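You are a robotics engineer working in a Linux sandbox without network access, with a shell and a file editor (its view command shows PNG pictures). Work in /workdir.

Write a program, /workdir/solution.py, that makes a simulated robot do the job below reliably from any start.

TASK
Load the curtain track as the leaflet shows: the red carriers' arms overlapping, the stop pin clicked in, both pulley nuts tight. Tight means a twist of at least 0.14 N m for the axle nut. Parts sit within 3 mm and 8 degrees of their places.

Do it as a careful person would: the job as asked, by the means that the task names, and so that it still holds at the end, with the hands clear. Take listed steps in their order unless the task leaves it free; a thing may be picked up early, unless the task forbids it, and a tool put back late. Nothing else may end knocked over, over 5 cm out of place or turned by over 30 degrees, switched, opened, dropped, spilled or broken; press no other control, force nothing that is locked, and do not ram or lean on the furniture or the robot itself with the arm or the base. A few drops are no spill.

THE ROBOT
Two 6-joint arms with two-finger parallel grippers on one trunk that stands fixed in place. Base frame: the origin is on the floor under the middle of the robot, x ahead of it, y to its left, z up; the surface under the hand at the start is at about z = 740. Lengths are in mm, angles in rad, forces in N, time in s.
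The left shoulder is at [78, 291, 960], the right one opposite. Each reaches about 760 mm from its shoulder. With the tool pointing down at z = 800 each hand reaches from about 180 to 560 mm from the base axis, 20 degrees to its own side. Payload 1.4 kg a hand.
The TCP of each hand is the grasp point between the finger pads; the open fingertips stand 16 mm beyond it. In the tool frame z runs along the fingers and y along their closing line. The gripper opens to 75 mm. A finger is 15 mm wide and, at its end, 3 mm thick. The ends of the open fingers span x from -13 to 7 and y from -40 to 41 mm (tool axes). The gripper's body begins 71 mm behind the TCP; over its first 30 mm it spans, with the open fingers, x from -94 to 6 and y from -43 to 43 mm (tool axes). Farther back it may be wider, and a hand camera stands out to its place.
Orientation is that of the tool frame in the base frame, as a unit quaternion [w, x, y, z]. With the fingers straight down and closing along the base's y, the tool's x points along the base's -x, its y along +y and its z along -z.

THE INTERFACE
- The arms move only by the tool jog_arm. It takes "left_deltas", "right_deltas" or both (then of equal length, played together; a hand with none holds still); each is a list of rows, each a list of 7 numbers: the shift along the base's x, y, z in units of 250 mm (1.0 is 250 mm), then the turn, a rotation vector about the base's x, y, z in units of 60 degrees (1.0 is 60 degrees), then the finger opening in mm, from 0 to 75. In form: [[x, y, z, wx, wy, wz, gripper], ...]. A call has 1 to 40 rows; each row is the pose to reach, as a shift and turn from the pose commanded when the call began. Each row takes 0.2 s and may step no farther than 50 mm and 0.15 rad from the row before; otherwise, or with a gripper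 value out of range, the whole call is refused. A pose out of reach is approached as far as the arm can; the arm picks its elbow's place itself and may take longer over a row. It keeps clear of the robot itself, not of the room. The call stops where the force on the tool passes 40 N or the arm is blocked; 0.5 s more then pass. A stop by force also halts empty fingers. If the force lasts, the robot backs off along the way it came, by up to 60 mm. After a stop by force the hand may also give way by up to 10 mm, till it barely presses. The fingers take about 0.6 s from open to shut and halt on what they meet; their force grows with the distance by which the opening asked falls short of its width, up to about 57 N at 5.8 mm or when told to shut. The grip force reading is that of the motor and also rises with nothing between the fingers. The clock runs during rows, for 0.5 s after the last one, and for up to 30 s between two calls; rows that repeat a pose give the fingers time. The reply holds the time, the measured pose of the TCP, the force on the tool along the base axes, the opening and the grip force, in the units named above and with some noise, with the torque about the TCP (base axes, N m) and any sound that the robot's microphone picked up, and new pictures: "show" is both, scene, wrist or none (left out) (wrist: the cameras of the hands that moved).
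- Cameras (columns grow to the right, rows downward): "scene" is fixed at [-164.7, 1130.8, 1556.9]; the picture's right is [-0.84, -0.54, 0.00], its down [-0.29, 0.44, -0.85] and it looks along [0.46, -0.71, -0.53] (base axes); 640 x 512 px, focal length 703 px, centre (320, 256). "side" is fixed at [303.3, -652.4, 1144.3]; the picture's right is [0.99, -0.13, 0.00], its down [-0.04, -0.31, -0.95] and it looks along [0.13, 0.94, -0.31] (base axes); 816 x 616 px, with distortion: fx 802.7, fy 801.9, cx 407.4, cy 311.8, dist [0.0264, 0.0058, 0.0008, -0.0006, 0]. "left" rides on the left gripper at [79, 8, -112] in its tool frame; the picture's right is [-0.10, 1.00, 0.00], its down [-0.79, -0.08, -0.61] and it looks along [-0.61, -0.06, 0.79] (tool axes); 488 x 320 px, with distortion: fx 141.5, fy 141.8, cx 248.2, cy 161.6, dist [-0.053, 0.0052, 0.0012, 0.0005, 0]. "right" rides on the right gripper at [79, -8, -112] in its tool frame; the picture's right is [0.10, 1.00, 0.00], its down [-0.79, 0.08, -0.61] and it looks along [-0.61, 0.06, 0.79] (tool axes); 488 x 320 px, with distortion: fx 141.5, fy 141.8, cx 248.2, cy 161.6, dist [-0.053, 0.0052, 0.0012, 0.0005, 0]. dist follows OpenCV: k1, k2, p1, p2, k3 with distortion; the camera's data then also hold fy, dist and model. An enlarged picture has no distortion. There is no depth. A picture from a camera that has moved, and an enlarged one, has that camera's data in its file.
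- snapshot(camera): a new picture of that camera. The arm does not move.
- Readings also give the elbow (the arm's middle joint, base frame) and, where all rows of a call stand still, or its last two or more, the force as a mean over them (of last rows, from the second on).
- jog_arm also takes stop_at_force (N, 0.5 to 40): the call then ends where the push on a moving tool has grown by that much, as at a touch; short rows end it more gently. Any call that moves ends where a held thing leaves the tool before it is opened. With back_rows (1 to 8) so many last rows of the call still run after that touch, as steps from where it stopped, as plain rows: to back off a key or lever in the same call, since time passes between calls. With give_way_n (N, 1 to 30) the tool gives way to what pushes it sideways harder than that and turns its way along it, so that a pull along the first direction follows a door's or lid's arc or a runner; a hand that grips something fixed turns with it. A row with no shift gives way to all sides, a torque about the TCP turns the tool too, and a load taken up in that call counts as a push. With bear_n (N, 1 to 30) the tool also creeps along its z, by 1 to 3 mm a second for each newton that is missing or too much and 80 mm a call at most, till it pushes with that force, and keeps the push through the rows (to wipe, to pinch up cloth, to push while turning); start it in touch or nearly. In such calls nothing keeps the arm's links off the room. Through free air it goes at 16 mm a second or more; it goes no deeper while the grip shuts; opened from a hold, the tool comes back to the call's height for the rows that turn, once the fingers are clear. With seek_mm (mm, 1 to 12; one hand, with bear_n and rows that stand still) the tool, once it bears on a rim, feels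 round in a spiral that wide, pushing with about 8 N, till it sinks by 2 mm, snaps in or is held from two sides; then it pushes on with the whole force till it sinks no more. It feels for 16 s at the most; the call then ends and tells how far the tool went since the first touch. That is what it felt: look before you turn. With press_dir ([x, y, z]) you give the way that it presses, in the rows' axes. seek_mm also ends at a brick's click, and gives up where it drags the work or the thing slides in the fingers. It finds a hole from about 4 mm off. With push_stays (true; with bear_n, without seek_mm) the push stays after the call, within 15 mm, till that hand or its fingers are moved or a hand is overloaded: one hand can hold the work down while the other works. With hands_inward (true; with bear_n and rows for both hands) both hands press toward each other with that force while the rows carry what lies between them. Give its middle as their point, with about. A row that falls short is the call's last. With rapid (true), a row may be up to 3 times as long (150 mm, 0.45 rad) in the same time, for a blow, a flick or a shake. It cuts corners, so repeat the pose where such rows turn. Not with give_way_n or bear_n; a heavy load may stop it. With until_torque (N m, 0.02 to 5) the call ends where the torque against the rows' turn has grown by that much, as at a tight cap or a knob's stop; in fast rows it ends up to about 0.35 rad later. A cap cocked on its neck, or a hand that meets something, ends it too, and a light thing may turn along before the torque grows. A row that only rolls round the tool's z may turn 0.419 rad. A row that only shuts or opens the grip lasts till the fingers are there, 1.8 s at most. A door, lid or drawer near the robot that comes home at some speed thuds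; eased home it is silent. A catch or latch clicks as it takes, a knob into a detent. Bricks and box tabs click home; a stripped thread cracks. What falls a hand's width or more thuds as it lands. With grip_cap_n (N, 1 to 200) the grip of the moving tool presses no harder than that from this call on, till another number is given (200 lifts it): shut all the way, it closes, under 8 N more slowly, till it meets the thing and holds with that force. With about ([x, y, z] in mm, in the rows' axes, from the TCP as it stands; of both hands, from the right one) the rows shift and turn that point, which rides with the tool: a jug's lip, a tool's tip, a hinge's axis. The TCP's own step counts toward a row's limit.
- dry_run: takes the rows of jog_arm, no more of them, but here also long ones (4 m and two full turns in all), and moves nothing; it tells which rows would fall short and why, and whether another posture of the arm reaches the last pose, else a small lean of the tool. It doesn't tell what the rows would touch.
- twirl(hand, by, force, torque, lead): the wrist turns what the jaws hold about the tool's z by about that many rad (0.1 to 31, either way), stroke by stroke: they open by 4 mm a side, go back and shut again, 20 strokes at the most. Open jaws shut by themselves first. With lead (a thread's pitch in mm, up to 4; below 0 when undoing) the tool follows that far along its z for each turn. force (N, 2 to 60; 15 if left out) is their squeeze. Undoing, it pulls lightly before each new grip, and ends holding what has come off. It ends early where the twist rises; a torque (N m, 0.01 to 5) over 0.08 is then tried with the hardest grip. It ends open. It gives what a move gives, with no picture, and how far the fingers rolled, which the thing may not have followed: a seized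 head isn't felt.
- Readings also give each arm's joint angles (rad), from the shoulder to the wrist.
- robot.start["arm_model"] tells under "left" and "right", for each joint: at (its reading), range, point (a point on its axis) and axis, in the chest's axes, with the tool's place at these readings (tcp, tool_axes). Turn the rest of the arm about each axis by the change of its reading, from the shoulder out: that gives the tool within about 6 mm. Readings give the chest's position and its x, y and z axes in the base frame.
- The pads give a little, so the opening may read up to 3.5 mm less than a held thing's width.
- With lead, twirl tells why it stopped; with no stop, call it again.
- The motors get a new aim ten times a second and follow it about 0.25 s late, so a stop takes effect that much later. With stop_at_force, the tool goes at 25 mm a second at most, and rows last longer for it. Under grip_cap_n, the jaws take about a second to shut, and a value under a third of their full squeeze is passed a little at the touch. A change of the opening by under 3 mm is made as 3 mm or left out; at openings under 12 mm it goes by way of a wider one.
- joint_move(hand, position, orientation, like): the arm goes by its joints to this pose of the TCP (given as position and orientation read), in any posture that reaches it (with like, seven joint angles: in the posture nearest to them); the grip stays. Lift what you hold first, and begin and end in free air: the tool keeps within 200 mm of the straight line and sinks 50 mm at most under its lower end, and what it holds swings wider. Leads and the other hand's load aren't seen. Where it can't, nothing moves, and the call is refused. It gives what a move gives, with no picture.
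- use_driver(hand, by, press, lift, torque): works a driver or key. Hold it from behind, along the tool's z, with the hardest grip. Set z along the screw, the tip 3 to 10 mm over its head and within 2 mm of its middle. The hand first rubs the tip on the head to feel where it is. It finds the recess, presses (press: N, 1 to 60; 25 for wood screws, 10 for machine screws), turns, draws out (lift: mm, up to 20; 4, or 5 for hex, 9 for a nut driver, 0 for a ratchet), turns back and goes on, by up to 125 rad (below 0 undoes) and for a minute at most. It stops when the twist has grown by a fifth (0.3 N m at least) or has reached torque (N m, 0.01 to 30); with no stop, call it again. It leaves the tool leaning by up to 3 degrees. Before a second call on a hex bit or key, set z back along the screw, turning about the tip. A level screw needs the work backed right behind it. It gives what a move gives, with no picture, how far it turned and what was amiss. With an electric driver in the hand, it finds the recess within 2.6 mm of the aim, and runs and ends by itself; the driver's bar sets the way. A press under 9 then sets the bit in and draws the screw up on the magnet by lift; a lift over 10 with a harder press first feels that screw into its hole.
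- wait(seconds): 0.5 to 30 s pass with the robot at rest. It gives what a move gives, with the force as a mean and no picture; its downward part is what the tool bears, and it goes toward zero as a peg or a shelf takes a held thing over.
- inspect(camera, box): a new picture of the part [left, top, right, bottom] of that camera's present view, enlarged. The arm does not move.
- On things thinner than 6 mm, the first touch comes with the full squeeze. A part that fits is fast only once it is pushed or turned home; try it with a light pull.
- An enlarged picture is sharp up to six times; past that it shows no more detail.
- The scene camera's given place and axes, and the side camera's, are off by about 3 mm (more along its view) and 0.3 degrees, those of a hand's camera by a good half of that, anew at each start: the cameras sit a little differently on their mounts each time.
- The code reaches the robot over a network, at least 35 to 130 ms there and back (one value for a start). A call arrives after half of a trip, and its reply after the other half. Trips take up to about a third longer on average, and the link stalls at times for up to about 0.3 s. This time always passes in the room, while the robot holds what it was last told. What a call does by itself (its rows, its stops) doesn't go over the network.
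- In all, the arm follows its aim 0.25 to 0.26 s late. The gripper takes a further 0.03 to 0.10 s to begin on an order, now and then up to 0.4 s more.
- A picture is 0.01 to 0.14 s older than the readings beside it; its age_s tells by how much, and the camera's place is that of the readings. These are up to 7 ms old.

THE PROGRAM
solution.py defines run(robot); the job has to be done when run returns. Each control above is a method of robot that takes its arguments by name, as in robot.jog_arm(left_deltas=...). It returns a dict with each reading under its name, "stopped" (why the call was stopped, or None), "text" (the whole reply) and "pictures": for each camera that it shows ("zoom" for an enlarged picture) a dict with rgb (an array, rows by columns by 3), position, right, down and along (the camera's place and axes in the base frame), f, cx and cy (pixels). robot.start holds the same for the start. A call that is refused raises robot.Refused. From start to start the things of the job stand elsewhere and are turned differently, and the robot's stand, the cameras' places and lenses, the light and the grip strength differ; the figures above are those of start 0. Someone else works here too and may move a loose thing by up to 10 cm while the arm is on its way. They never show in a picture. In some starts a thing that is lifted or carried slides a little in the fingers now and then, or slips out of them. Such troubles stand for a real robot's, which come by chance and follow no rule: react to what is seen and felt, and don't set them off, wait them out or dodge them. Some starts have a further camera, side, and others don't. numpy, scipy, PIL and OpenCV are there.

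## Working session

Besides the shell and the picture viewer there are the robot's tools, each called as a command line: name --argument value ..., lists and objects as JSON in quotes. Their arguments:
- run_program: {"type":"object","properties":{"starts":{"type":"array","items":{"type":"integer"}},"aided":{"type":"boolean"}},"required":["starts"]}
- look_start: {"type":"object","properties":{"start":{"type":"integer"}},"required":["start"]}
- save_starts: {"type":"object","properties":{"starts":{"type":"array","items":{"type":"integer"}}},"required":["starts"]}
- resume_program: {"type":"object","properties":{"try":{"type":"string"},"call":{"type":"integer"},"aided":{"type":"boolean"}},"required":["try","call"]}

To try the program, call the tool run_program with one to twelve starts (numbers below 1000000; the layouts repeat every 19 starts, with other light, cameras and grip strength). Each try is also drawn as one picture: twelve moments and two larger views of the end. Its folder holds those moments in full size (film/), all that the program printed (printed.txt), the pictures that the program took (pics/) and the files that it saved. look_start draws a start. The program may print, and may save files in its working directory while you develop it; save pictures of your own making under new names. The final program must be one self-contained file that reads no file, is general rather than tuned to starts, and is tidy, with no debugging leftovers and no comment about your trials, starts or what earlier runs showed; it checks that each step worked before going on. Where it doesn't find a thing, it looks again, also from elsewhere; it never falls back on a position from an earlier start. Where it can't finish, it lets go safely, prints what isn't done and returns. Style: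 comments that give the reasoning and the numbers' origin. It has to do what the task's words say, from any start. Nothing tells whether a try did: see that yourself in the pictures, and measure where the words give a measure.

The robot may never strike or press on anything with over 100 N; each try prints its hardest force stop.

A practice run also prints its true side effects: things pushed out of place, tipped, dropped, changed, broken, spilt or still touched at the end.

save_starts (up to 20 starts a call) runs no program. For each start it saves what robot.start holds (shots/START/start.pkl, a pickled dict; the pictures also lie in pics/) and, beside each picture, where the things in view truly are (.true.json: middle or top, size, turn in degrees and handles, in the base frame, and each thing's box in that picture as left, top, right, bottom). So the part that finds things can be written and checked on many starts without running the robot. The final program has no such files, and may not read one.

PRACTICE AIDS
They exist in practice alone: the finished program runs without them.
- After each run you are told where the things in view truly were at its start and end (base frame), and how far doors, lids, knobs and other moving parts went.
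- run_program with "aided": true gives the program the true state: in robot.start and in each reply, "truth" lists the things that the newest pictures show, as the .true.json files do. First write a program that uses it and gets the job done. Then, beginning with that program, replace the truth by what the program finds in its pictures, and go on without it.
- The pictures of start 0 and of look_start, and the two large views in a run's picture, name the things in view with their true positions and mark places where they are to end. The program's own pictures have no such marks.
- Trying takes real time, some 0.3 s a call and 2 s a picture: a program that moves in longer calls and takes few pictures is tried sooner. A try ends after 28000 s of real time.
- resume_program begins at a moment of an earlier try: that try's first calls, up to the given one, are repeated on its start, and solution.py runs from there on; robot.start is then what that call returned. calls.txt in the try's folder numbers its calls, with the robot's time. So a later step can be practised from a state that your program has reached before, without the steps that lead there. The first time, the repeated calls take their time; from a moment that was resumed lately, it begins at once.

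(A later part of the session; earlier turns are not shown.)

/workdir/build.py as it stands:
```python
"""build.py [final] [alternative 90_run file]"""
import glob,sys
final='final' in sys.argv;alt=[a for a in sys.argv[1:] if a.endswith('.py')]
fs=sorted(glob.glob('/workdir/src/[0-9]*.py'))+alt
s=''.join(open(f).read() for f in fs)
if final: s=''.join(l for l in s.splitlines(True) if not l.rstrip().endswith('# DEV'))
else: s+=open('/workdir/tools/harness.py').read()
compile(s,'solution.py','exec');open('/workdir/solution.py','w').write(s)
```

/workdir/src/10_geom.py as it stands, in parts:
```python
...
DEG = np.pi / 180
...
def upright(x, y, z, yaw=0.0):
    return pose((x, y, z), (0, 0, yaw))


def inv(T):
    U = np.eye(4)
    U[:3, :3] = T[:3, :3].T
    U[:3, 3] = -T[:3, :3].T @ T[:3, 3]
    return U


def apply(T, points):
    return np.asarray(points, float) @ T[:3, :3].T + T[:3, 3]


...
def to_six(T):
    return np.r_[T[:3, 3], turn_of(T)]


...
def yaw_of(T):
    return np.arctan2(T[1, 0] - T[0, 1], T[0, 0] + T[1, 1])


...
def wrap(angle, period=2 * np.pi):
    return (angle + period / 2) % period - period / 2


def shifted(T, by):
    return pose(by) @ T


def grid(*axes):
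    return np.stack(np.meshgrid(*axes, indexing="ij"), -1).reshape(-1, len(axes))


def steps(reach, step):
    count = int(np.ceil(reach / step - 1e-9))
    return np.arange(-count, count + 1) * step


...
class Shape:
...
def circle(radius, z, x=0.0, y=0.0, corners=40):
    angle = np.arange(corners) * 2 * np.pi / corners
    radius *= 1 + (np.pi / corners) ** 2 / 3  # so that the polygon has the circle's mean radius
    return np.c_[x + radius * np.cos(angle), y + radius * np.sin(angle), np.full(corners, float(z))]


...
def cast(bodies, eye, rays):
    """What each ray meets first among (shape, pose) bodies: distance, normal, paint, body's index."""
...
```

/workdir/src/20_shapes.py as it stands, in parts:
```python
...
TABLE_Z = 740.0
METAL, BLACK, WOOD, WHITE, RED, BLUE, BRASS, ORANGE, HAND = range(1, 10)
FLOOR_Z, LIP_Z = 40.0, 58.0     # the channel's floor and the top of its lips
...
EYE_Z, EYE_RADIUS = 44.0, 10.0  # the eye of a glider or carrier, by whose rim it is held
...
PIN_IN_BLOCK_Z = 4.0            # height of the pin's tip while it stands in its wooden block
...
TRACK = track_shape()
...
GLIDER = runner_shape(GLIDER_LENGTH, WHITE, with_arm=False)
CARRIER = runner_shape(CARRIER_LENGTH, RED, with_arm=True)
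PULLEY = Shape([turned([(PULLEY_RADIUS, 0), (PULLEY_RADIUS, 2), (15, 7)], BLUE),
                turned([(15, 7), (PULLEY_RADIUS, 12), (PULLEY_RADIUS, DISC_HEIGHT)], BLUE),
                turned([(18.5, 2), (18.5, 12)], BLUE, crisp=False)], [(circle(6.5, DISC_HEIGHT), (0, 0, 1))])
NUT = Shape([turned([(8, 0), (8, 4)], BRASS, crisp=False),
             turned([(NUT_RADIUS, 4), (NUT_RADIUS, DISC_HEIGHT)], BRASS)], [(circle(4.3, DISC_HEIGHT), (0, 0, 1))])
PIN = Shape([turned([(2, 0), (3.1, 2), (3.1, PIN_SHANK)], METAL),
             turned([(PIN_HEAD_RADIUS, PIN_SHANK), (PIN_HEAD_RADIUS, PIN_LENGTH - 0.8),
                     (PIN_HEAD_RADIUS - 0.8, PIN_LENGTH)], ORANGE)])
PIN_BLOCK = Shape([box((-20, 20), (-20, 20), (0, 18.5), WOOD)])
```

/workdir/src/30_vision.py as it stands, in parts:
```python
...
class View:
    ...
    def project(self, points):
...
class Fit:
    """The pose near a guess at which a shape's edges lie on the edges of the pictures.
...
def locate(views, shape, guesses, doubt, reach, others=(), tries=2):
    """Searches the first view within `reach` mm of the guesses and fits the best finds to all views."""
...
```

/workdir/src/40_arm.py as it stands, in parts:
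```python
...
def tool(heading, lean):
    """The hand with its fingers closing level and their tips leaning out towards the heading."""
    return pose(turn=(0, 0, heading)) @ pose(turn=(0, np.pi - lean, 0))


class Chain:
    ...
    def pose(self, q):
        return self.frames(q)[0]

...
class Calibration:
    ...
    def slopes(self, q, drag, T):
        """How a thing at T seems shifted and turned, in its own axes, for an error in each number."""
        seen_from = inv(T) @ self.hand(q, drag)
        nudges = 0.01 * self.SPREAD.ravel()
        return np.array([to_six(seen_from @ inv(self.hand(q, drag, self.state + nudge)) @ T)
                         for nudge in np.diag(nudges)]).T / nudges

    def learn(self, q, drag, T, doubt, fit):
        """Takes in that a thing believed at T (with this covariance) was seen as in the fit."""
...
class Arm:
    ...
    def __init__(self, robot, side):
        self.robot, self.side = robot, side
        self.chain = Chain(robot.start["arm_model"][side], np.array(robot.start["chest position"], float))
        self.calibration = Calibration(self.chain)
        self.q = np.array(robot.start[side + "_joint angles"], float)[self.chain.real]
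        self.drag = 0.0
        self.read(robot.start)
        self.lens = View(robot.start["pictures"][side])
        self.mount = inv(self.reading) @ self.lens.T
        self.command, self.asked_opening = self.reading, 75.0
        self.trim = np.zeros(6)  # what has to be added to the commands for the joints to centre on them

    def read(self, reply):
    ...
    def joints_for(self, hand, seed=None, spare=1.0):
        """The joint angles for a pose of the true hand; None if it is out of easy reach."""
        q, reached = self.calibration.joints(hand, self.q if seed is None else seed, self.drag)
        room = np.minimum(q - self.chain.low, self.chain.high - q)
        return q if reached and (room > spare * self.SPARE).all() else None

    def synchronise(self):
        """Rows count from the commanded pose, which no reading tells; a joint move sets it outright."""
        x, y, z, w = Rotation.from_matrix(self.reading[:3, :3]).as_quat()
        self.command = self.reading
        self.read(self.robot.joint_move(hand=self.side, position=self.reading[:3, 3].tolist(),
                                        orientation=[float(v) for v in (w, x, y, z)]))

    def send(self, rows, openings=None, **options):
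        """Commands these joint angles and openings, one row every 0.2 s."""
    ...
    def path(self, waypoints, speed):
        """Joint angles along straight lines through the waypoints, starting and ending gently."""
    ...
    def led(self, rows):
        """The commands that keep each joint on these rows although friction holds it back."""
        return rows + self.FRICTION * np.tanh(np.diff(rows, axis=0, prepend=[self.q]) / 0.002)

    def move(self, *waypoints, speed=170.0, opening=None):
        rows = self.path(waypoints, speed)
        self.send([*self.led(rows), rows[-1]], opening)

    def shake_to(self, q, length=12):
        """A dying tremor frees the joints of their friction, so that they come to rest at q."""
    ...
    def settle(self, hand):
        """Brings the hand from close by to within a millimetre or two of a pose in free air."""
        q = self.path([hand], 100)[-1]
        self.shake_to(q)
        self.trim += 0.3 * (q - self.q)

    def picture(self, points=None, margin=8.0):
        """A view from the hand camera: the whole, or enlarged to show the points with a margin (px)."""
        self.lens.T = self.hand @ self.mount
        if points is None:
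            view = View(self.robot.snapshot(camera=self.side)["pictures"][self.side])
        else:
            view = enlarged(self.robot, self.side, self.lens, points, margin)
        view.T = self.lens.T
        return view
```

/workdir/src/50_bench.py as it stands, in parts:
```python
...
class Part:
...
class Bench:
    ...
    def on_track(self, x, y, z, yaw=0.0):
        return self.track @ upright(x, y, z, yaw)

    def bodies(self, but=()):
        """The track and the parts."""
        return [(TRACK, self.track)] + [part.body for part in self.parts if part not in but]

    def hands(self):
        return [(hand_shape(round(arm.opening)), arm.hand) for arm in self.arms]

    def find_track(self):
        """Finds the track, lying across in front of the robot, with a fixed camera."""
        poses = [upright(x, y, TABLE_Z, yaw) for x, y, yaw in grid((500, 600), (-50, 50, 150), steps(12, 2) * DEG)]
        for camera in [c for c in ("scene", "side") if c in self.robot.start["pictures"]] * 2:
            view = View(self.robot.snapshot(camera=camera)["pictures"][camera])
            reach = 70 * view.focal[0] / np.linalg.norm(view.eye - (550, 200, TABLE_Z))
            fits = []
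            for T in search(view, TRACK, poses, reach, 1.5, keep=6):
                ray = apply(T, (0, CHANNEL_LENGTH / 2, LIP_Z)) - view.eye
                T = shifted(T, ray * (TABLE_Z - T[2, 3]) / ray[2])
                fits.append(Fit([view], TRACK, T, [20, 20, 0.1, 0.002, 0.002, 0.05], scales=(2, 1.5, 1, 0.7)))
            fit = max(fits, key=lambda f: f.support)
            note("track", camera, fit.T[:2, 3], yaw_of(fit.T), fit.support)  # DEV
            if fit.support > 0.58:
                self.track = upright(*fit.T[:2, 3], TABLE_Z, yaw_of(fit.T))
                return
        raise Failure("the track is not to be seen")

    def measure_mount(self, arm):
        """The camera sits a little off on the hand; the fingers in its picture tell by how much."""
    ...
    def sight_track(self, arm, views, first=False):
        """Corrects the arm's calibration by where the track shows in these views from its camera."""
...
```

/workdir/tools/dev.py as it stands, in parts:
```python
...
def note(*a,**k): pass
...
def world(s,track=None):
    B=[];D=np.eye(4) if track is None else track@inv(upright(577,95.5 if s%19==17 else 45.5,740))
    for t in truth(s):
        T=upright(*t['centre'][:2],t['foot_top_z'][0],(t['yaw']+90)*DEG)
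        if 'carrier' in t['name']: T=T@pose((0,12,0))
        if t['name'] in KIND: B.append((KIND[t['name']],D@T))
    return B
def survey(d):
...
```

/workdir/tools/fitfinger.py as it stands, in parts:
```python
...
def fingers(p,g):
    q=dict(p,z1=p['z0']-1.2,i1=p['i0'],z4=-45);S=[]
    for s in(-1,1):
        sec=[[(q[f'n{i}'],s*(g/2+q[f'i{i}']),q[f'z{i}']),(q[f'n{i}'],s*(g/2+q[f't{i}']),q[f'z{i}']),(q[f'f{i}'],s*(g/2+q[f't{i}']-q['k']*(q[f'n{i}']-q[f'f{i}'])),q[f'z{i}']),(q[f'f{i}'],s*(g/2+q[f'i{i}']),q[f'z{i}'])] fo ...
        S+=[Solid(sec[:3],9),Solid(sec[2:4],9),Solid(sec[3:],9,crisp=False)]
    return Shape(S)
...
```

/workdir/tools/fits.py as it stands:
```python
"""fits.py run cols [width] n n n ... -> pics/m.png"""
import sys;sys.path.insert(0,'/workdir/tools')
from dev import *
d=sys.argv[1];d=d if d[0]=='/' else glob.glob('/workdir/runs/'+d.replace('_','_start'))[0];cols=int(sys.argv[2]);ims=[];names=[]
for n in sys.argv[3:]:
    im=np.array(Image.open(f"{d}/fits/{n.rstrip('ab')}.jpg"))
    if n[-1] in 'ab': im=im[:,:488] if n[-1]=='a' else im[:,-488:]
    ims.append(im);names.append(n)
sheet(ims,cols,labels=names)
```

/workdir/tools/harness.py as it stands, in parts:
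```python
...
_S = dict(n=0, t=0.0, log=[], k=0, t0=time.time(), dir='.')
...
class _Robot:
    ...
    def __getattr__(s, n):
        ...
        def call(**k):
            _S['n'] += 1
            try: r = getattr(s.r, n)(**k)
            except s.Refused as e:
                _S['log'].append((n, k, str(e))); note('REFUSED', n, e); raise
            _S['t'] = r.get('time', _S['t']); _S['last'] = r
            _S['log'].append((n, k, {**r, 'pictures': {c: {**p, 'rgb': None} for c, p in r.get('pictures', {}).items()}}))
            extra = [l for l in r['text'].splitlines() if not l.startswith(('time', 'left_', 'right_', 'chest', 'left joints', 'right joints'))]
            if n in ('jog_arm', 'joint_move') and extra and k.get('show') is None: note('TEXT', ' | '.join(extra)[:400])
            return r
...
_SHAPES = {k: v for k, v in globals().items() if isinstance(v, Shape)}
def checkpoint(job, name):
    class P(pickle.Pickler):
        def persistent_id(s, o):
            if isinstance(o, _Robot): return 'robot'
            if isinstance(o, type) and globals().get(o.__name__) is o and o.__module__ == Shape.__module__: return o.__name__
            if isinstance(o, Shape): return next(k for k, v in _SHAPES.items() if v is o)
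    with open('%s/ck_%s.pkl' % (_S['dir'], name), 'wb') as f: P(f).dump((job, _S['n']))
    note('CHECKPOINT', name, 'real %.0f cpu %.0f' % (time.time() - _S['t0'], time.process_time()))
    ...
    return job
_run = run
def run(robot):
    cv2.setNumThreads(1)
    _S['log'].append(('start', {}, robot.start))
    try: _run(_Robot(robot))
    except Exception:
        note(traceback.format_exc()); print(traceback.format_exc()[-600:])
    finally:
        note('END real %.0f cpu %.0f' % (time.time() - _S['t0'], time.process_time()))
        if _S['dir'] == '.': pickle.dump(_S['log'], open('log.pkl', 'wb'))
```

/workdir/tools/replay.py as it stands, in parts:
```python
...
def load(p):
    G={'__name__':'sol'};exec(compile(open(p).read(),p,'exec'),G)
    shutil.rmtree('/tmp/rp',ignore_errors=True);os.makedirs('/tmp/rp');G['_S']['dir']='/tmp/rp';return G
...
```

```bash
cd /workdir && cat > src/35_detect.py <<'E'


# ---------------------------------------------------------------------------------------------
# Spotting the loose parts by their colour
# ---------------------------------------------------------------------------------------------

# Ranges of log(red / green) and log(blue / green), counted from the table's own, which takes out the
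# camera's colour cast. Brass glares, so its range runs up to white.
BARE = 0
COLOURS = {BARE: ((-0.04, 0.035), (-0.07, 0.045)), WHITE: ((0.06, 0.18), (-0.04, 0.13)),
           RED: ((0.45, 2), (-0.2, 0.3)), BLUE: ((-1, 0), (0.3, 2)),
           BRASS: ((0.06, 0.55), (-2, 0.14)), ORANGE: ((0.4, 1.3), (-1.5, -0.12))}


class Chart:
    """A view of the table, sorted by colour, in which things that are known already are blanked out."""

    def __init__(self, view, spots, known):
        self.view, self.known = view, []
        self.free = np.ones(view.rgb.shape[:2], np.uint8)
        for body in known:
            self.blank(body)
        levels = np.log(cv2.GaussianBlur(view.rgb, (0, 0), 0.7) + 6)
        self.chroma = levels[..., [0, 2]] - levels[..., 1:2]
        self.chroma -= np.median(self.at(self.chroma, spots)[self.at(self.free, spots) > 0], axis=0)

    def blank(self, body):
        shape, T = body
        self.known.append(body)
        for solid in shape.solids:
            corners = apply(T, solid.rings.reshape(-1, 3))
            if apply(inv(self.view.T), corners)[:, 2].min() > 0:
                hull = cv2.convexHull(np.round(self.view.project(corners)).astype(np.int32))
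                cv2.fillConvexPoly(self.free, hull, 0)
                cv2.polylines(self.free, [hull], True, 0, 2)

    def at(self, image, points):
        """The image's values where the points show; zero outside it."""
        pixels = np.clip(np.round(self.view.project(points)).astype(int), -1, self.view.size)
        return np.pad(image, [(0, 1), (0, 1)] + [(0, 0)] * (image.ndim - 2))[pixels[..., 1], pixels[..., 0]]

    def shows(self, paint):
        low, high = np.array(COLOURS[paint]).T
        return ((self.chroma > low) & (self.chroma < high)).all(2).astype(np.float32)

    def evidence(self, paint, points):
        """Its own colour speaks for a thing, bare table against it; anything else may be hiding it."""
        return self.at(self.shows(paint) * self.free - 2 * self.shows(BARE), points)


def spot(shape, count, charts, spots, yaws):
    """The poses of up to `count` things of this shape that stand on the given spots of the table."""
    paint = shape.solids[-1].paint
    probes = np.concatenate([s.centre + 0.7 * (s.rings[:, ::s.rings.shape[1] // 4].reshape(-1, 3) - s.centre)
                             for s in shape.solids if s.paint == paint and s.crisp])
    turns = [upright(0, 0, 0, yaw) for yaw in yaws]
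    crown = spots + (0, 0, shape.high[2] - 4)
    spots = spots[sum(c.evidence(paint, crown[:, None] + circle(7, 0, corners=8)).max(1) for c in charts) > 0]
    # The floor beyond the table's edge may be as pale as a glider, but it has no table all round.
    around = sum(c.at(c.shows(BARE) + 1 - c.free, spots[:, None] + circle(30, 0, corners=12)) for c in charts)
    spots = spots[(around > 0).mean(1) > 0.6]
    found = []
    for _ in range(count + 6):
        if len(found) == count or not len(spots):
            break
        points = spots[:, None, None] + np.array([apply(turn, probes) for turn in turns])
        votes = np.array([chart.evidence(paint, points).mean(2) for chart in charts])
        where, turn = np.unravel_index(votes.sum(0).argmax(), votes.shape[1:])
        if votes[:, where, turn].sum() < 0.5:
            break
        guess = shifted(turns[turn], spots[where])
        witnesses = [charts[i] for i in np.argsort(-votes[:, where, turn])[:3] if votes[i, where, turn] > 0]
        nudges = steps(25, 25) * DEG if len(yaws) > 1 else [0]
        fit = max((Fit([chart.view for chart in witnesses], shape, guess, [5, 5, 1, 0.004, 0.004, 0.4],
                       witnesses[0].known, (2.5, 1.6, 1.2, 0.9), guess @ upright(0, 0, 0, nudge), spacing=3)
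                   for nudge in nudges), key=lambda f: f.support)
        note("spot", paint, fit.T[:3, 3], yaw_of(fit.T) / DEG, votes[:, where, turn].sum(), fit.support)  # DEV
        spots = spots[np.linalg.norm(spots - spots[where], axis=1) > (22 if fit.support > 0.45 else 8)]
        if fit.support > 0.45:
            found.append(upright(*fit.T[:2, 3], guess[2, 3], yaw_of(fit.T)))
            for chart in charts:
                chart.blank((shape, fit.T))
    return found
E
cat > /tmp/t.py <<'E'
import sys;sys.path.insert(0,'/workdir/tools')
import dev
from dev import *
import time
N=[];dev.note=lambda *a,**k:N.append(a)
for d in sorted(glob.glob('runs/010*')):
    s=int(d.split('start')[1]);track,R=survey(d);W=world(s,track);t=time.time();N.clear()
    spots=apply(track,grid(np.arange(-260,75,4),np.arange(-300,620,4),[0]))
    charts=[Chart(v,spots,[(TRACK,track)]+v.hands) for f,v in R]
    for c in charts: c.known=c.known[:1]
    out=[]
    for sh,n,yaws in((PIN,1,[0]),(CARRIER,2,steps(165,15)),(PULLEY,2,[0]),(GLIDER,8,steps(75,15)),(NUT,2,[0])):
        F=spot(sh,n,charts,spots+(0,0,4*(sh is PIN)),np.array(yaws)*DEG)
        if sh is PIN:
            for c in charts: c.blank((PIN_BLOCK,shifted(F[0],(0,0,-4))))
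        E=[]
        for T in F:
            U=min((U for h,U in W if h is sh),key=lambda U:np.linalg.norm(U[:3,3]-T[:3,3]))
            E.append([*(T[:2,3]-U[:2,3]),wrap(yaw_of(T)-yaw_of(U))/DEG*(len(yaws)>1)])
        E=np.array(E);out.append(f'{len(F)} {abs(E).max(0).round().astype(int)}')
    print(s,*out,'minsup %.2f'%min(a[-1] for a in N if a[-1]>.45),'minvote %.1f'%min(a[-2] for a in N),'rej',[(a[1],round(float(a[-1]),2)) for a in N if a[-1]<=.45],round(time.time()-t,1))
E
OMP_NUM_THREADS=1 python /tmp/t.py
```

```text
19 1 [1 1 0] 2 [1 0 1] 2 [0 1 0] 8 [1 1 4] 2 [0 0 0] minsup 0.65 minvote 1.0 rej [] 2.0
20 1 [1 1 0] 2 [0 1 0] 2 [0 1 0] 8 [ 1  4 91] 2 [1 1 0] minsup 0.46 minvote 2.0 rej [(7, 0.29)] 2.0
21 1 [1 1 0] 2 [1 1 0] 2 [0 0 0] 8 [1 1 2] 2 [0 0 0] minsup 0.71 minvote 2.0 rej [(7, 0.37), (7, 0.35), (7, 0.45)] 2.8
22 1 [1 1 0] 2 [1 0 0] 2 [1 1 0] 8 [1 1 1] 2 [1 1 0] minsup 0.68 minvote 2.0 rej [] 2.0
23 1 [0 0 0] 2 [0 0 0] 2 [1 1 0] 8 [0 1 2] 2 [1 1 0] minsup 0.71 minvote 1.1 rej [(6, 0.43)] 1.9
24 1 [1 1 0] 2 [1 0 0] 2 [0 1 0] 8 [1 1 1] 2 [1 1 0] minsup 0.74 minvote 2.0 rej [(7, 0.45)] 1.9
26 1 [0 1 0] 2 [1 1 0] 2 [1 1 0] 8 [1 1 2] 2 [1 1 0] minsup 0.67 minvote 2.0 rej [(4, 0.33), (7, 0.29)] 3.0
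27 1 [1 1 0] 2 [1 1 1] 2 [1 1 0] 7 [1 1 3] 2 [1 1 0] minsup 0.67 minvote 1.9 rej [(4, 0.34), (4, 0.32), (4, 0.29), (4, 0.33), (4, 0.29), (4, 0.32), (4, 0.37), (7, 0.44)] 3.9
28 1 [1 1 0] 1 [0 0 0] 2 [0 1 0] 8 [0 1 1] 2 [1 1 0] minsup 0.67 minvote 2.0 rej [(4, 0.45), (4, 0.43)] 2.1
29 1 [1 1 0] 2 [1 1 1] 2 [1 1 0] 8 [1 1 2] 2 [1 1 0] minsup 0.61 minvote 2.0 rej [] 2.1
30 1 [0 0 0] 2 [0 1 0] 2 [0 0 0] 8 [ 1  1 89] 2 [1 1 0] minsup 0.58 minvote 2.0 rej [(4, 0.28), (4, 0.28), (4, 0.3), (4, 0.29), (4, 0.36)] 5.5
36 1 [1 3 0] 2 [1 0 0] 2 [1 1 0] 8 [2 1 2] 2 [1 1 0] minsup 0.67 minvote 2.0 rej [(4, 0.41), (4, 0.37), (7, 0.33), (7, 0.33), (7, 0.32), (7, 0.28), (7, 0.29), (7, 0.32)] 4.2
```

```bash
cd /workdir && sed -i "s/^    print(s,\*out.*/    print(s,*out);[print('   ',a[1],a[2][:2].round(),*np.round(a[3:],2)) for a in N if a[-1]<.6]/; s/glob.glob('runs\/010\*')/glob.glob('runs\/010*[067]')/" /tmp/t.py && OMP_NUM_THREADS=1 python /tmp/t.py; python tools/fits.py 010_36 3 2b 5b 6b
```

```text
20 1 [1 1 0] 2 [0 1 0] 2 [0 1 0] 8 [ 1  4 91] 2 [1 1 0]
    4 [554.  13.] 58.12 3.88 0.46
    4 [409. -47.] -29.45 3.0 0.56
    7 [568. 264.] 0.1 2.38 0.29
26 1 [0 1 0] 2 [1 1 0] 2 [1 1 0] 8 [1 1 2] 2 [1 1 0]
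    4 [655. 207.] 74.92 3.09 0.33
    7 [582. 261.] -1.18 2.62 0.29
27 1 [1 1 0] 2 [1 1 1] 2 [1 1 0] 7 [1 1 3] 2 [1 1 0]
    4 [650. 193.] 64.81 2.47 0.34
    4 [647. 202.] -60.61 2.38 0.32
    4 [645. 175.] 8.66 2.22 0.29
    4 [645. 161.] 51.98 2.16 0.33
    4 [654. 151.] -66.26 2.09 0.29
    4 [642. 178.] -84.07 1.94 0.32
    4 [651. 139.] -24.86 1.94 0.37
    7 [404. 404.] -7.24 2.88 0.44
30 1 [0 0 0] 2 [0 1 0] 2 [0 0 0] 8 [ 1  1 89] 2 [1 1 0]
    4 [655. 189.] 3.36 2.75 0.28
    4 [652. 207.] 56.52 2.72 0.28
    4 [652. 215.] 78.43 2.66 0.3
    4 [652. 177.] -81.29 2.53 0.29
    4 [651. 230.] -41.72 2.5 0.36
    4 [609. -16.] 76.63 2.19 0.58
36 1 [1 3 0] 2 [1 0 0] 2 [1 1 0] 8 [2 1 2] 2 [1 1 0]
    4 [645.  28.] 76.53 3.47 0.41
    4 [635.  29.] -83.63 3.0 0.37
    7 [636.  21.] 1.7 3.12 0.33
    7 [646.  25.] 0.7 3.0 0.33
    7 [628.  27.] 1.68 2.75 0.32
    7 [641.  29.] 0.5 2.38 0.28
    7 [646.  40.] 1.46 2.38 0.29
    7 [385. 522.] -0.64 2.0 0.32
```

View /workdir/pics/m.png

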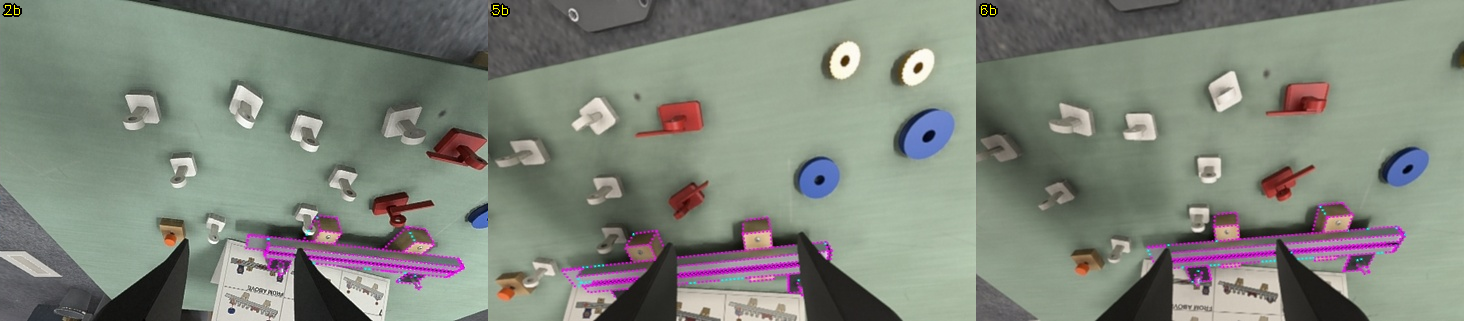

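```bash
cd /workdir && cat >> tools/dev.py <<'E'
class _R:
    def __init__(s,n): s.start=pickle.load(open(f'/workdir/shots/{n}/start.pkl','rb'))
def bench(n):
    b=Bench(_R(n));b.track=upright(577,95.5 if n==17 else 45.5,740);b.parts=[Part(*x) for x in world(n)];return b
E
cat > /tmp/t2.py <<'E'
import sys;sys.path.insert(0,'/workdir/tools')
from dev import *
b=bench(1)
for arm,Y,az in((b.right,-100,60),(b.right,-100,100),(b.right,-100,125),(b.right,-160,120),(b.left,250,-100),(b.left,200,-110),(b.left,130,-120),(b.left,260,100)):
  print(arm.side,Y,az,end=': ')
  for z in(130,180):
    for lean in(-15,0,15):
        X=max([X for X in range(-250,100,10) if arm.joints_for(b.on_track(X,Y,z)@tool(az*DEG,lean*DEG)) is not None]+[-999])
        print((z,lean),X,(inv(b.track)@b.on_track(X,Y,z)@tool(az*DEG,lean*DEG)@arm.mount)[:2,3].round().astype(int),end=' ')
  print()
# which leans can take each runner with the left hand?
for s in range(19):
    b=bench(s);o=[]
    for p in b.parts:
        if p.shape in(GLIDER,CARRIER):
            az=wrap(yaw_of(p.T),np.pi)
            ok=[[l for l in(25,30,35,40,45,50) if arm.joints_for(pose(p.T[:3,3]+(0,0,44))@tool(az,l*DEG)@pose((0,0,-6))) is not None] for arm in b.arms]
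            if not {35,40}<=set(ok[0]): o.append(f'{p.T[:2,3].round().astype(int)} {az/DEG:.0f} L{ok[0][:1]+ok[0][-1:]} R{ok[1][:1]+ok[1][-1:]}')
    print(s,*o,sep=' | ')
E
OMP_NUM_THREADS=1 python /tmp/t2.py
```

```text
right -100 60: (130, -15) -240 [-257 -145] (130, 0) -130 [-163 -172] (130, 15) -60 [-106 -195] (180, -15) -999 [-1016  -145] (180, 0) -170 [-203 -172] (180, 15) -80 [-126 -195] 
right -100 100: (130, -15) -150 [-134 -145] (130, 0) -100 [ -79 -176] (130, 15) -70 [ -44 -202] (180, -15) -230 [-214 -145] (180, 0) -140 [-119 -176] (180, 15) -100 [ -74 -202] 
right -100 125: (130, -15) -70 [ -37 -134] (130, 0) -80 [ -29 -160] (130, 15) -90 [ -23 -182] (180, -15) -120 [ -87 -134] (180, 0) -120 [ -69 -160] (180, 15) -130 [ -63 -182] 
right -160 120: (130, -15) -40 [ -10 -197] (130, 0) -50 [  -4 -225] (130, 15) -60 [  -1 -247] (180, -15) -80 [ -50 -197] (180, 0) -90 [ -44 -225] (180, 15) -110 [ -51 -247] 
left 250 -100: (130, -15) 0 [ 15 295] (130, 0) -10 [ 11 326] (130, 15) -30 [ -5 352] (180, -15) -30 [-15 295] (180, 0) -50 [-29 326] (180, 15) -70 [-45 352] 
left 200 -110: (130, -15) 10 [ 33 241] (130, 0) -10 [ 24 271] (130, 15) -40 [  3 296] (180, -15) -20 [  3 241] (180, 0) -50 [-16 271] (180, 15) -80 [-37 296] 
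left 130 -120: (130, -15) 0 [ 30 167] (130, 0) -20 [ 25 194] (130, 15) -50 [  8 217] (180, -15) -30 [  0 167] (180, 0) -60 [-15 194] (180, 15) -100 [-42 217] 
left 260 100: (130, -15) 0 [  1 213] (130, 0) -10 [ -4 182] (130, 15) -30 [-19 156] (180, -15) -30 [-29 213] (180, 0) -50 [-44 182] (180, 15) -70 [-59 156] 
0 | [531 -54] 24 L[45, 50] R[25, 50]
1
2
3
4 | [ 546 -144] -22 L[45, 50] R[25, 50]
5 | [588 -47] 11 L[50, 50] R[25, 50]
6
7 | [ 466 -156] 18 L[] R[25, 50] | [564 -60] 30 L[] R[25, 50]
8 | [ 481 -120] 12 L[45, 50] R[25, 50]
9
10 | [ 530 -115] 4 L[45, 50] R[25, 50]
11
12 | [ 438 -145] 8 L[40, 50] R[25, 50] | [ 524 -118] 32 L[] R[25, 50]
13 | [533 -60] 29 L[] R[25, 50] | [ 519 -112] 9 L[45, 50] R[25, 50]
14 | [ 517 -123] 11 L[] R[25, 50]
15 | [ 516 -127] 13 L[] R[25, 50]
16 | [571 -72] 9 L[50, 50] R[25, 50] | [ 521 -134] -32 L[40, 50] R[25, 50]
17
18 | [ 518 -118] -4 L[40, 50] R[25, 50]
```

```bash
cd /workdir && python - <<'E'
s=open('src/35_detect.py').read()
s=s.replace('''    # The floor beyond the table's edge may be as pale as a glider, but it has no table all round.
    around = sum(c.at(c.shows(BARE) + 1 - c.free, spots[:, None] + circle(30, 0, corners=12)) for c in charts)
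    spots = spots[(around > 0).mean(1) > 0.6]
''','''    # The leaflet and the floor may be as pale as a glider, but they have no bare table round them.
    around = sum(c.at(c.shows(BARE), spots[:, None] + circle(30, 0, corners=12)) for c in charts)
    spots = spots[(around > 0).mean(1) > 0.4]
''')
s=s.replace("nudges = steps(25, 25) * DEG if len(yaws) > 1 else [0]","nudges = np.array([0, 30, -30, 60, -60, 90]) * DEG if len(yaws) > 1 else [0]")
s=s.replace('''        fit = max((Fit([chart.view for chart in witnesses], shape, guess, [5, 5, 1, 0.004, 0.004, 0.4],
                       witnesses[0].known, (2.5, 1.6, 1.2, 0.9), guess @ upright(0, 0, 0, nudge), spacing=3)
                   for nudge in nudges), key=lambda f: f.support)''','''        fit = max((Fit([chart.view for chart in witnesses], shape, guess @ upright(0, 0, 0, nudge),
                       [5, 5, 1, 0.004, 0.004, 0.3], witnesses[0].known, (4, 2.5, 1.6, 1.2, 0.9), spacing=3)
                   for nudge in nudges), key=lambda f: f.support)''')
s=s.replace('''    def __init__(self, view, spots, known):
        self.view, self.known = view, []
        self.free = np.ones(view.rgb.shape[:2], np.uint8)
        for body in known:
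            self.blank(body)
''','''    def __init__(self, view, spots, known, hands):
        self.view, self.known = view, list(known)
        self.free = np.ones(view.rgb.shape[:2], np.uint8)
        for body in known + hands:
            self.blank(body)
''').replace("        self.known.append(body)\n","")
s=s.replace("                chart.blank((shape, fit.T))\n","                chart.blank((shape, fit.T))\n                chart.known.append((shape, fit.T))\n").replace("0.45 else","0.5 else").replace("fit.support > 0.45","fit.support > 0.5")
open('src/35_detect.py','w').write(s)
s=open('src/40_arm.py').read()
s=s.replace('''        self.send([*self.led(rows), rows[-1]], opening)
''','''        self.send([*self.led(rows), rows[-1]], opening)
        note("  move", len(rows), self.reading[:3, 3] - self.chain.pose(rows[-1])[:3, 3], (self.q - rows[-1]) * 1000, self.force)  # DEV
''').replace('''        self.trim += 0.3 * (q - self.q)
''','''        self.trim += 0.3 * (q - self.q)
        note("  settle", self.reading[:3, 3] - self.chain.pose(q)[:3, 3], (self.q - q) * 1000)  # DEV
''')
s=s.replace('''    def picture(self''','''    def fingers(self, opening, force=None):
        """Opens or shuts the fingers while the arm stays where it is, pushing on nothing."""
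        self.send([self.q] * (3 if force else 1), opening, **({"grip_cap_n": force} if force else {}))
        note("  fingers", opening, self.opening)  # DEV

    def picture(self''')
open('src/40_arm.py','w').write(s)
E
cat >> src/50_bench.py <<'E'

    def sight_part(self, arm, part, reach=14):
        """Measures a part from close by; False if it does not stand within reach of where it was."""
        view = arm.picture(apply(part.T, part.shape.corners), margin=reach + 4)
        calibration = arm.calibration
        own = np.diag(np.array([6, 6, 0.3, 0.003, 0.003, 0.2]) ** 2)
        G = calibration.slopes(arm.q, arm.drag, part.T)
        fit = locate([view], part.shape, [part.T], G @ calibration.covariance @ G.T + own, reach,
                     self.bodies(but=[part]) + self.hands())
        note("part", to_six(inv(part.T) @ fit.T) * [1, 1, 1, 57, 57, 57], fit.support, fit.count, fit=fit)  # DEV
        if fit.support < 0.45:
            return False
        seen = calibration.learn(arm.q, arm.drag, part.T, own, fit)
        part.T = upright(*seen[:2, 3], part.T[2, 3], yaw_of(seen))
        return True

    def sight_held(self, part, view, doubt=(2, 2, 2, 0.06, 0.06, 0.06)):
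        """Measures how a part sits in the fingers."""
        hand = part.holder.hand
        fit = locate([view], part.shape, [hand @ part.in_hand], doubt, 6, self.bodies(but=[part]) + self.hands())
        note("held", to_six(inv(hand @ part.in_hand) @ fit.T) * [1, 1, 1, 57, 57, 57], fit.support, fit.count, fit=fit)  # DEV
        if fit.support > 0.45:
            part.in_hand = inv(hand) @ fit.T
        return fit.support > 0.45

    def park(self, arm):
        """Takes a hand up and aside, out of the other's way."""
        arm.move(pose((300, 380 if arm is self.left else -380, 980)) @ tool(0, 0))

    def survey(self):
        """Looks the table over with both hand cameras and finds the loose parts."""
        spots = apply(self.track, grid(np.arange(-260, 60, 4), np.arange(-300, 620, 4), [0]))
        charts = []
        for arm, stations in ((self.right, ((-160, 200, 0), (-110, 140, 120))),
                              (self.left, ((260, 210, 0), (90, 200, 0), (220, 150, -110), (440, 200, 0)))):
            for y, z, heading in stations:
                choices = [self.on_track(x, y, z) @ tool(heading * DEG, 0) for x in range(-30 if heading else -130, -300, -15)]
                arm.move(next(T for T in choices if arm.joints_for(T) is not None), opening=75)
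                if not arm.calibrated:
                    self.measure_mount(arm)
                ahead = upright(*(arm.hand @ arm.mount)[:2, 3], TABLE_Z, heading * DEG)
                views = [arm.picture(), arm.picture(apply(ahead, grid((-20, 270), (-170, 170), (0, 40))), 0)]
                if self.sight_track(arm, views, first=not arm.calibrated):
                    arm.calibrated = True
                if arm.calibrated:
                    charts.append(Chart(views[1], spots, self.bodies(), self.hands()))
            self.park(arm)
        for shape, count, yaws in ((PIN, 1, [0]), (CARRIER, 2, steps(180, 15)), (PULLEY, 2, [0]),
                                   (GLIDER, 8, steps(90, 15)), (NUT, 2, [0])):
            height = PIN_IN_BLOCK_Z if shape is PIN else 0
            for T in spot(shape, count, charts, spots + (0, 0, height), np.array(yaws) * DEG):
                self.parts.append(Part(shape, T))
                if shape is PIN:
                    self.parts.append(Part(PIN_BLOCK, upright(*T[:2, 3], TABLE_Z, yaw_of(self.track))))
                    for chart in charts:
                        chart.blank(self.parts[-1].body)
E
sed -i 's/^        self.drag = 0.0$/        self.drag, self.calibrated = 0.0, False/' src/40_arm.py
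cat > src/90_run.py <<'E'


def run(robot):
    b = Bench(robot)
    for arm in b.arms:
        arm.synchronise()
        b.park(arm)
    b.find_track()
    b.survey()
    checkpoint(b, "survey")
    arm = b.left
    G = sorted([p for p in b.parts if p.shape is GLIDER], key=lambda p: -p.T[1, 3])
    C = sorted([p for p in b.parts if p.shape is CARRIER], key=lambda p: abs(wrap(yaw_of(p.T))))
    def where(p): return to_six(inv(b.track @ upright(0, 0, 0, flip)) @ p.body[1]) * [1, 1, 1, 57, 57, 57]
    for part, Y, force in zip(G[:3] + C, (344.2, 313.4, 282.6, 244.8, 200), (20, 10, 40, 20, 20)):
        if part.shape is GLIDER: part.T = upright(*part.T[:3, 3], wrap(yaw_of(part.T), np.pi))
        flip = np.pi if abs(wrap(yaw_of(part.T))) > 1.57 else 0
        L = 30 if part.shape is GLIDER else 44
        def grasp(): return pose(apply(part.T, (0, 0, EYE_Z))) @ tool(wrap(yaw_of(part.T), np.pi), 38 * DEG) @ pose((1, 0, -6 if L == 30 else -8))
        arm.move(shifted(grasp(), (0, 0, 90)), shifted(grasp(), (0, 0, 35)), opening=36)
        b.sight_track(arm, [arm.picture()])
        if not b.sight_part(arm, part): continue
        arm.move(grasp(), speed=50)
        b.sight_part(arm, part, 6)
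        note("grasp err", to_six(inv(grasp()) @ arm.hand) * [1, 1, 1, 57, 57, 57])
        arm.move(grasp(), speed=50)
        note("grasp err", to_six(inv(grasp()) @ arm.hand) * [1, 1, 1, 57, 57, 57])
        arm.fingers(0, force)
        part.holder, part.in_hand = arm, inv(arm.hand) @ part.T
        arm.move(shifted(arm.hand, (0, 0, 80)), speed=100)
        b.sight_held(part, arm.picture(apply(part.body[1], part.shape.corners)))
        def at(y, z): return b.on_track(0, y, FLOOR_Z + z, flip) @ inv(part.in_hand)
        def look(y):
            v = arm.picture(apply(b.track, grid((-17, 17), (y - 45, y + 60), (30, 95))), 0)
            b.sight_track(arm, [arm.picture(), v]); b.sight_held(part, v, (1, 1, 1, .03, .03, .03)); note("AT", where(part))
        y0 = -L / 2 - 5
        arm.move(at(y0, 40), at(y0, 15))
        look(y0)
        arm.move(at(y0, -2), speed=30)
        look(y0)
        arm.move(at(y0 + 12, -2), speed=20)
        look(y0)
        arm.move(at(25, -1), speed=30)
        look(25)
        arm.move(at(Y - 8, 0), speed=70)
        look(Y)
        arm.move(at(Y, 0), speed=20)
        look(Y)
        arm.fingers(26)
        part.T, part.holder = part.body[1], None
        part.T = b.on_track(0, (inv(b.track) @ part.T)[1, 3], FLOOR_Z, flip)
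        arm.move(shifted(arm.hand, (0, 0, 40)), speed=60)
        b.sight_track(arm, [arm.picture()])
        b.sight_part(arm, part, 8); note("FINAL", Y, where(part))
    b.park(arm)
E
python build.py
```

```text
(no output)
```

run_program --starts '[6]'

```text
start 6: the program ran to its end; ended at 83 s after 52 calls; force stops 0; side effects: ct glider0 is still touched; picture: runs/011_start6/film.png
truly, at the start (base frame, mm): curtain glider middle [530.0, 226.0, 767.0], turned -87.0 degrees; curtain glider middle [422.0, 53.0, 767.0], turned -105.0 degrees; curtain glider middle [415.0, -14.0, 767.0], turned -81.0 degrees; curtain glider middle [421.0, -115.0, 767.0], turned -68.0 degrees; master carrier middle [476.0, 401.0, 767.0], turned -71.0 degrees; master carrier middle [402.0, 238.0, 767.0], turned 72.0 degrees; curtain glider middle [430.0, 130.0, 767.0], turned -113.0 degrees; curtain glider middle [489.0, 168.0, 767.0], turned -104.0 degrees; curtain glider middle [518.0, 81.0, 767.0], turned -88.0 degrees; curtain glider middle [522.0, -30.0, 767.0], turned -102.0 degrees; cord pulley middle [556.0, 454.0, 747.0], turned -54.0 degrees; cord pulley middle [436.0, 518.0, 747.0], turned -67.0 degrees; stop pin middle [602.0, -130.0, 763.0], turned -90.0 degrees; axle nut middle [384.0, 368.0, 747.0], turned 174.0 degrees; axle nut middle [387.0, 454.0, 747.0], turned 151.0 degrees
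truly, at the end (base frame, mm): curtain glider middle [578.0, 282.0, 809.0], turned -92.0 degrees; curtain glider middle [422.0, 53.0, 767.0], turned -105.0 degrees; curtain glider middle [415.0, -14.0, 767.0], turned -81.0 degrees; curtain glider middle [421.0, -115.0, 767.0], turned -68.0 degrees; master carrier middle [476.0, 401.0, 767.0], turned -71.0 degrees; master carrier middle [402.0, 238.0, 767.0], turned 72.0 degrees; curtain glider middle [430.0, 130.0, 767.0], turned -113.0 degrees; curtain glider middle [489.0, 168.0, 767.0], turned -104.0 degrees; curtain glider middle [518.0, 81.0, 767.0], turned -88.0 degrees; curtain glider middle [522.0, -30.0, 767.0], turned -102.0 degrees; cord pulley middle [556.0, 454.0, 747.0], turned -54.0 degrees; cord pulley middle [436.0, 518.0, 747.0], turned -67.0 degrees; stop pin middle [602.0, -130.0, 763.0], turned -90.0 degrees; axle nut middle [384.0, 368.0, 747.0], turned 174.0 degrees; axle nut middle [387.0, 454.0, 747.0], turned 151.0 degrees; curtain track leaflet middle [801.0, 109.0, 873.0], turned -69.0 degrees
line 809, in move
    self.send([*self.led(rows), rows[-1]], opening)
    ~~~~~~~~~^^^^^^^^^^^^^^^^^^^^^^^^^^^^^^^^^^^^^^
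  File "solution.py", line 779, in send
    reply = self.robot.jog_arm(**{self.side + "_deltas": deltas}, **options)
  File "solution.py", line 1061, in call
    try: r = getattr(s.r, n)(**k)
             ~~~~~~~~~~~~~~~^^^^^
           ~~~~~~~~~~~~^^
Refused: row 1 steps farther than a row can; nothing moved
```

```bash
cd /workdir && grep -v spot runs/011*/dev.txt | sed -n '18,200p' | cut -c1-150 | head -90
```

```text
26 46s sight left [0.6 -2.1 -0.2 0.6 -0.1 -0.0] 0.82 518 #8
27 49s   move 6 [0.6 1.9 1.1] [-7.4 5.2 -10.1 5.8 -3.7 -6.6] [-0.4 -0.2 -0.3] 
27 49s CHECKPOINT survey real 42 cpu 17 
28 58s   move 12 [-1.0 2.0 -0.9] [-5.4 0.3 0.5 4.9 -5.2 -2.0] [0.9 -0.6 0.6] 
29 58s sight left [0.2 -0.3 -0.3 -0.0 0.4 0.1] 0.82 529 #9
30 58s part [-0.6 0.2 0.1 0.0 0.1 -0.8] 0.85 214 #10
31 60s   move 5 [-2.0 1.2 -0.8] [-0.9 -1.5 2.1 7.7 3.0 2.2] [1.1 0.6 -0.4] 
32 60s part [0.2 -0.5 -0.4 0.1 -0.0 0.0] 0.75 244 #11
32 60s grasp err [2.0 1.9 -1.0 -0.3 0.4 -0.1] 
33 62s   move 2 [0.7 0.7 1.0] [-2.2 -0.6 -4.7 6.2 -0.9 1.7] [-0.3 0.5 -0.4] 
33 62s grasp err [-1.1 0.7 -0.3 -0.0 0.1 -0.2] 
34 63s   fingers 0 19.20 
35 65s   move 6 [-1.7 -0.6 -3.7] [1.6 4.2 6.6 -4.2 -0.8 0.1] [-1.5 0.1 -0.7] 
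36 65s held [0.2 1.6 -0.3 0.1 0.1 0.0] 0.74 259 #12
37 68s   move 9 [1.7 0.4 4.1] [-2.4 -0.8 -13.6 10.8 -1.4 -1.7] [1.8 -1.5 0.2] 
39 68s sight left [0.8 1.4 1.8 -0.2 -0.1 0.1] 0.76 1120 #13
39 68s held [-0.8 0.5 0.6 0.7 0.3 0.2] 0.80 192 #14
39 68s AT [1.7 -17.1 57.5 0.8 0.1 0.3] 
40 70s   move 5 [2.7 2.2 2.6] [-3.9 -1.8 -4.3 0.1 5.5 -2.1] [1.6 -0.8 2.1] 
42 70s sight left [0.3 -0.6 -0.0 0.1 -0.0 0.1] 0.79 1059 #15
42 70s held [0.0 -0.1 -0.1 -0.1 0.4 -0.1] 0.76 249 #16
42 70s AT [2.4 -19.2 40.4 0.0 -0.0 -0.0] 
43 73s   move 5 [1.5 -3.8 2.1] [5.4 0.4 -3.2 -9.6 5.3 7.4] [0.9 0.3 1.0] 
45 73s sight left [-0.1 -0.3 -0.5 0.0 0.0 0.0] 0.79 1004 #17
45 73s held [-0.2 0.1 -0.0 0.1 0.5 -0.1] 0.75 233 #18
45 73s AT [1.0 -13.6 40.5 -0.3 -0.2 -0.1] 
46 76s   move 8 [1.1 -4.4 1.4] [5.4 -0.3 0.9 -13.7 -2.1 1.3] [0.1 -0.5 1.2] 
48 76s sight left [-0.1 -0.3 0.0 0.1 0.1 0.1] 0.81 1269 #19
48 76s held [0.0 -0.0 -0.0 -0.0 0.5 -0.2] 0.80 120 #20
48 76s AT [1.6 19.8 40.3 -0.5 -0.1 -0.6] 
49 82s   move 24 [0.4 -87.7 2.4] [99.4 3.5 6.7 3.0 -203.4 65.1] [1.2 -12.7 -2.0] 
51 82s sight left [0.4 -8.4 1.5 1.2 0.4 -0.2] 0.78 1203 #21
51 82s held [0.0 0.0 0.0 0.0 0.0 0.0] 0.00 0 
51 82s AT [-1.1 228.8 42.8 -12.6 0.4 -10.6] 
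52 82s REFUSED jog_arm row 1 steps farther than a row can; nothing moved 
52 82s Traceback (most recent call last):
  File "solution.py", line 1088, in run
    try: _run(_Robot(robot))
         ~~~~^^^^^^^^^^^^^^^
  File "solution.py", line 1022, in run
    arm.move(at(Y, 0), speed=20)
    ~~~~~~~~^^^^^^^^^^^^^^^^^^^^
  File "solution.py", line 809, in move
    self.send([*self.led(rows), rows[-1]], opening)
    ~~~~~~~~~^^^^^^^^^^^^^^^^^^^^^^^^^^^^^^^^^^^^^^
  File "solution.py", line 779, in send
    reply = self.robot.jog_arm(**{self.side + "_deltas": deltas}, **options)
  File "solution.py", line 1061, in call
    try: r = getattr(s.r, n)(**k)
             ~~~~~~~~~~~~~~~^^^^^
           ~~~~~~~~~~~~^^
Refused: row 1 steps farther than a row can; nothing moved
 
52 82s END real 70 cpu 20 
```

```bash
cd /workdir && python tools/fits.py 011_6 3 11 12 15b 19b 21a 21b
```

```text
(no output)
```

View /workdir/pics/m.png

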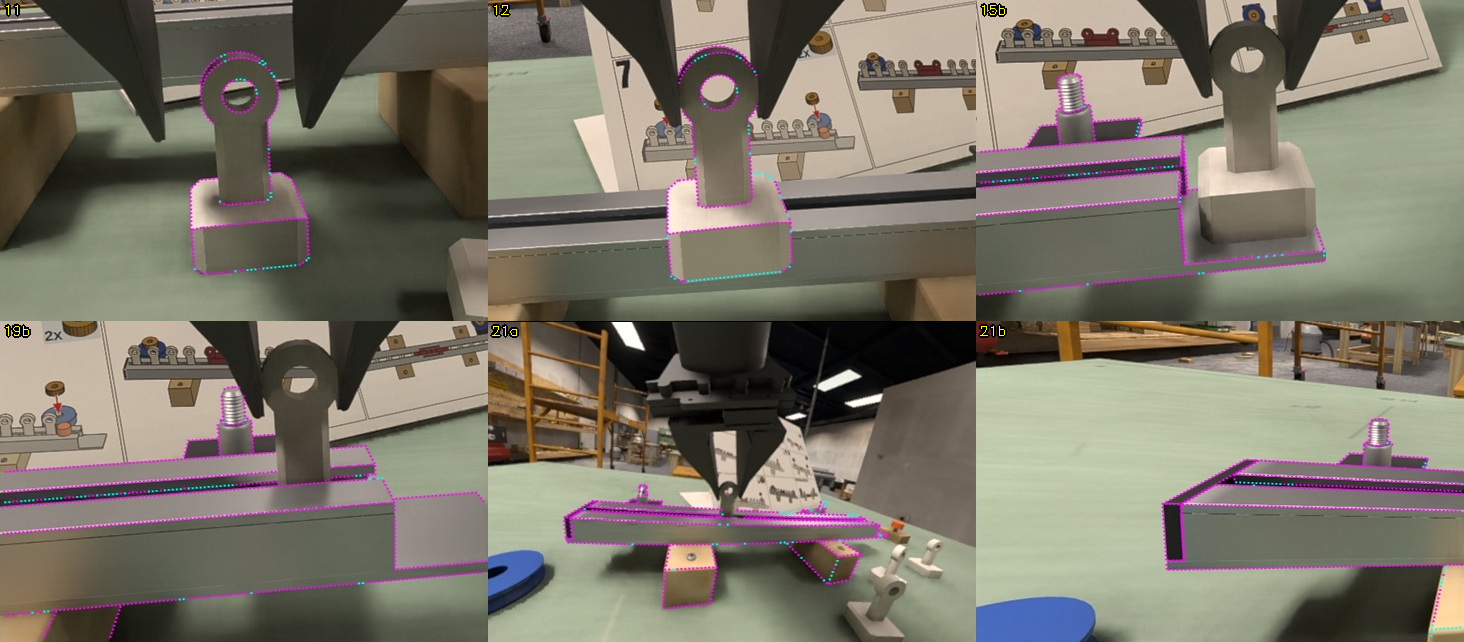

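```bash
cd /workdir && python - <<'E'
s=open('tools/harness.py').read()
a=s.index('def checkpoint(');b=s.index('_run = run')
s=s[:a]+'''import io
def _freeze():
    class P(pickle.Pickler):
        def persistent_id(s, o):
            if isinstance(o, _Robot): return 'robot'
            if isinstance(o, type) and globals().get(o.__name__) is o and o.__module__ == Shape.__module__: return o.__name__
            if isinstance(o, Shape): return next(k for k, v in _SHAPES.items() if v is o)
            if isinstance(o, np.ndarray) and o.size > 20000: return 'DEG'
    if 'job' in _S:
        f = io.BytesIO(); P(f).dump(_S['job']); _S.setdefault('states', {})[_S['n']] = f.getvalue()
def restore(run, n, robot):
    class U(pickle.Unpickler):
        def persistent_load(s, k): return robot if k == 'robot' else globals()[k]
    _S['job'] = U(io.BytesIO(pickle.load(open('/workdir/runs/%s/states.pkl' % run, 'rb'))[n])).load(); _S['n'] = n
    return _S['job']
_init = Bench.__init__
def _init2(s, *a): _init(s, *a); _S['job'] = s
Bench.__init__ = _init2
'''+s[b:]
s=s.replace("            _S['n'] += 1\n","            _freeze(); _S['n'] += 1\n")
s=s.replace("        if _S['dir'] == '.': pickle.dump(_S['log'], open('log.pkl', 'wb'))","        if _S['dir'] == '.': pickle.dump(_S['log'], open('log.pkl', 'wb')); _freeze(); pickle.dump(_S.get('states'), open('states.pkl', 'wb'))")
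s=s.replace("print(traceback.format_exc()[-600:])","print(traceback.format_exc()[-200:])")
open('tools/harness.py','w').write(s)
s=open('src/90_run.py').read()
s=s.replace('    checkpoint(b, "survey")\n','')
s=s.replace("for part, Y, force in zip(G[:3] + C, (344.2, 313.4, 282.6, 244.8, 200), (20, 10, 40, 20, 20)):","force = 20\n    for part, Y, mode in zip(G[:3] + C, (344.2, 313.4, 282.6, 244.8, 200), 'abcab'):")
a=s.index("        arm.move(at(Y - 8, 0)");b=s.index("        part.T, part.holder =")
s=s[:a]+'''        note("MODE", mode)
        if mode != 'a': arm.fingers(24)
        def go(y, **k):
            if mode == 'a': arm.move(b.on_track(0, y, FLOOR_Z + 7.5) @ pose(turn=(2 * DEG, 0, 0)) @ upright(0, 0, -6.75, flip) @ inv(part.in_hand), **k)
            else: arm.move(at(y, 0 if mode == 'b' else -11), **k)
        for y in np.linspace(25, Y - 8, 9)[1:]:
            go(y, speed=50)
            if arm.force[1] < -4: Y = where(part)[1]; break
        look(Y)
        go(Y, speed=20)
        look(Y)
        arm.fingers(27)
'''+s[b:]
open('src/90_run.py','w').write(s)
E
python build.py
```

```text
(no output)
```

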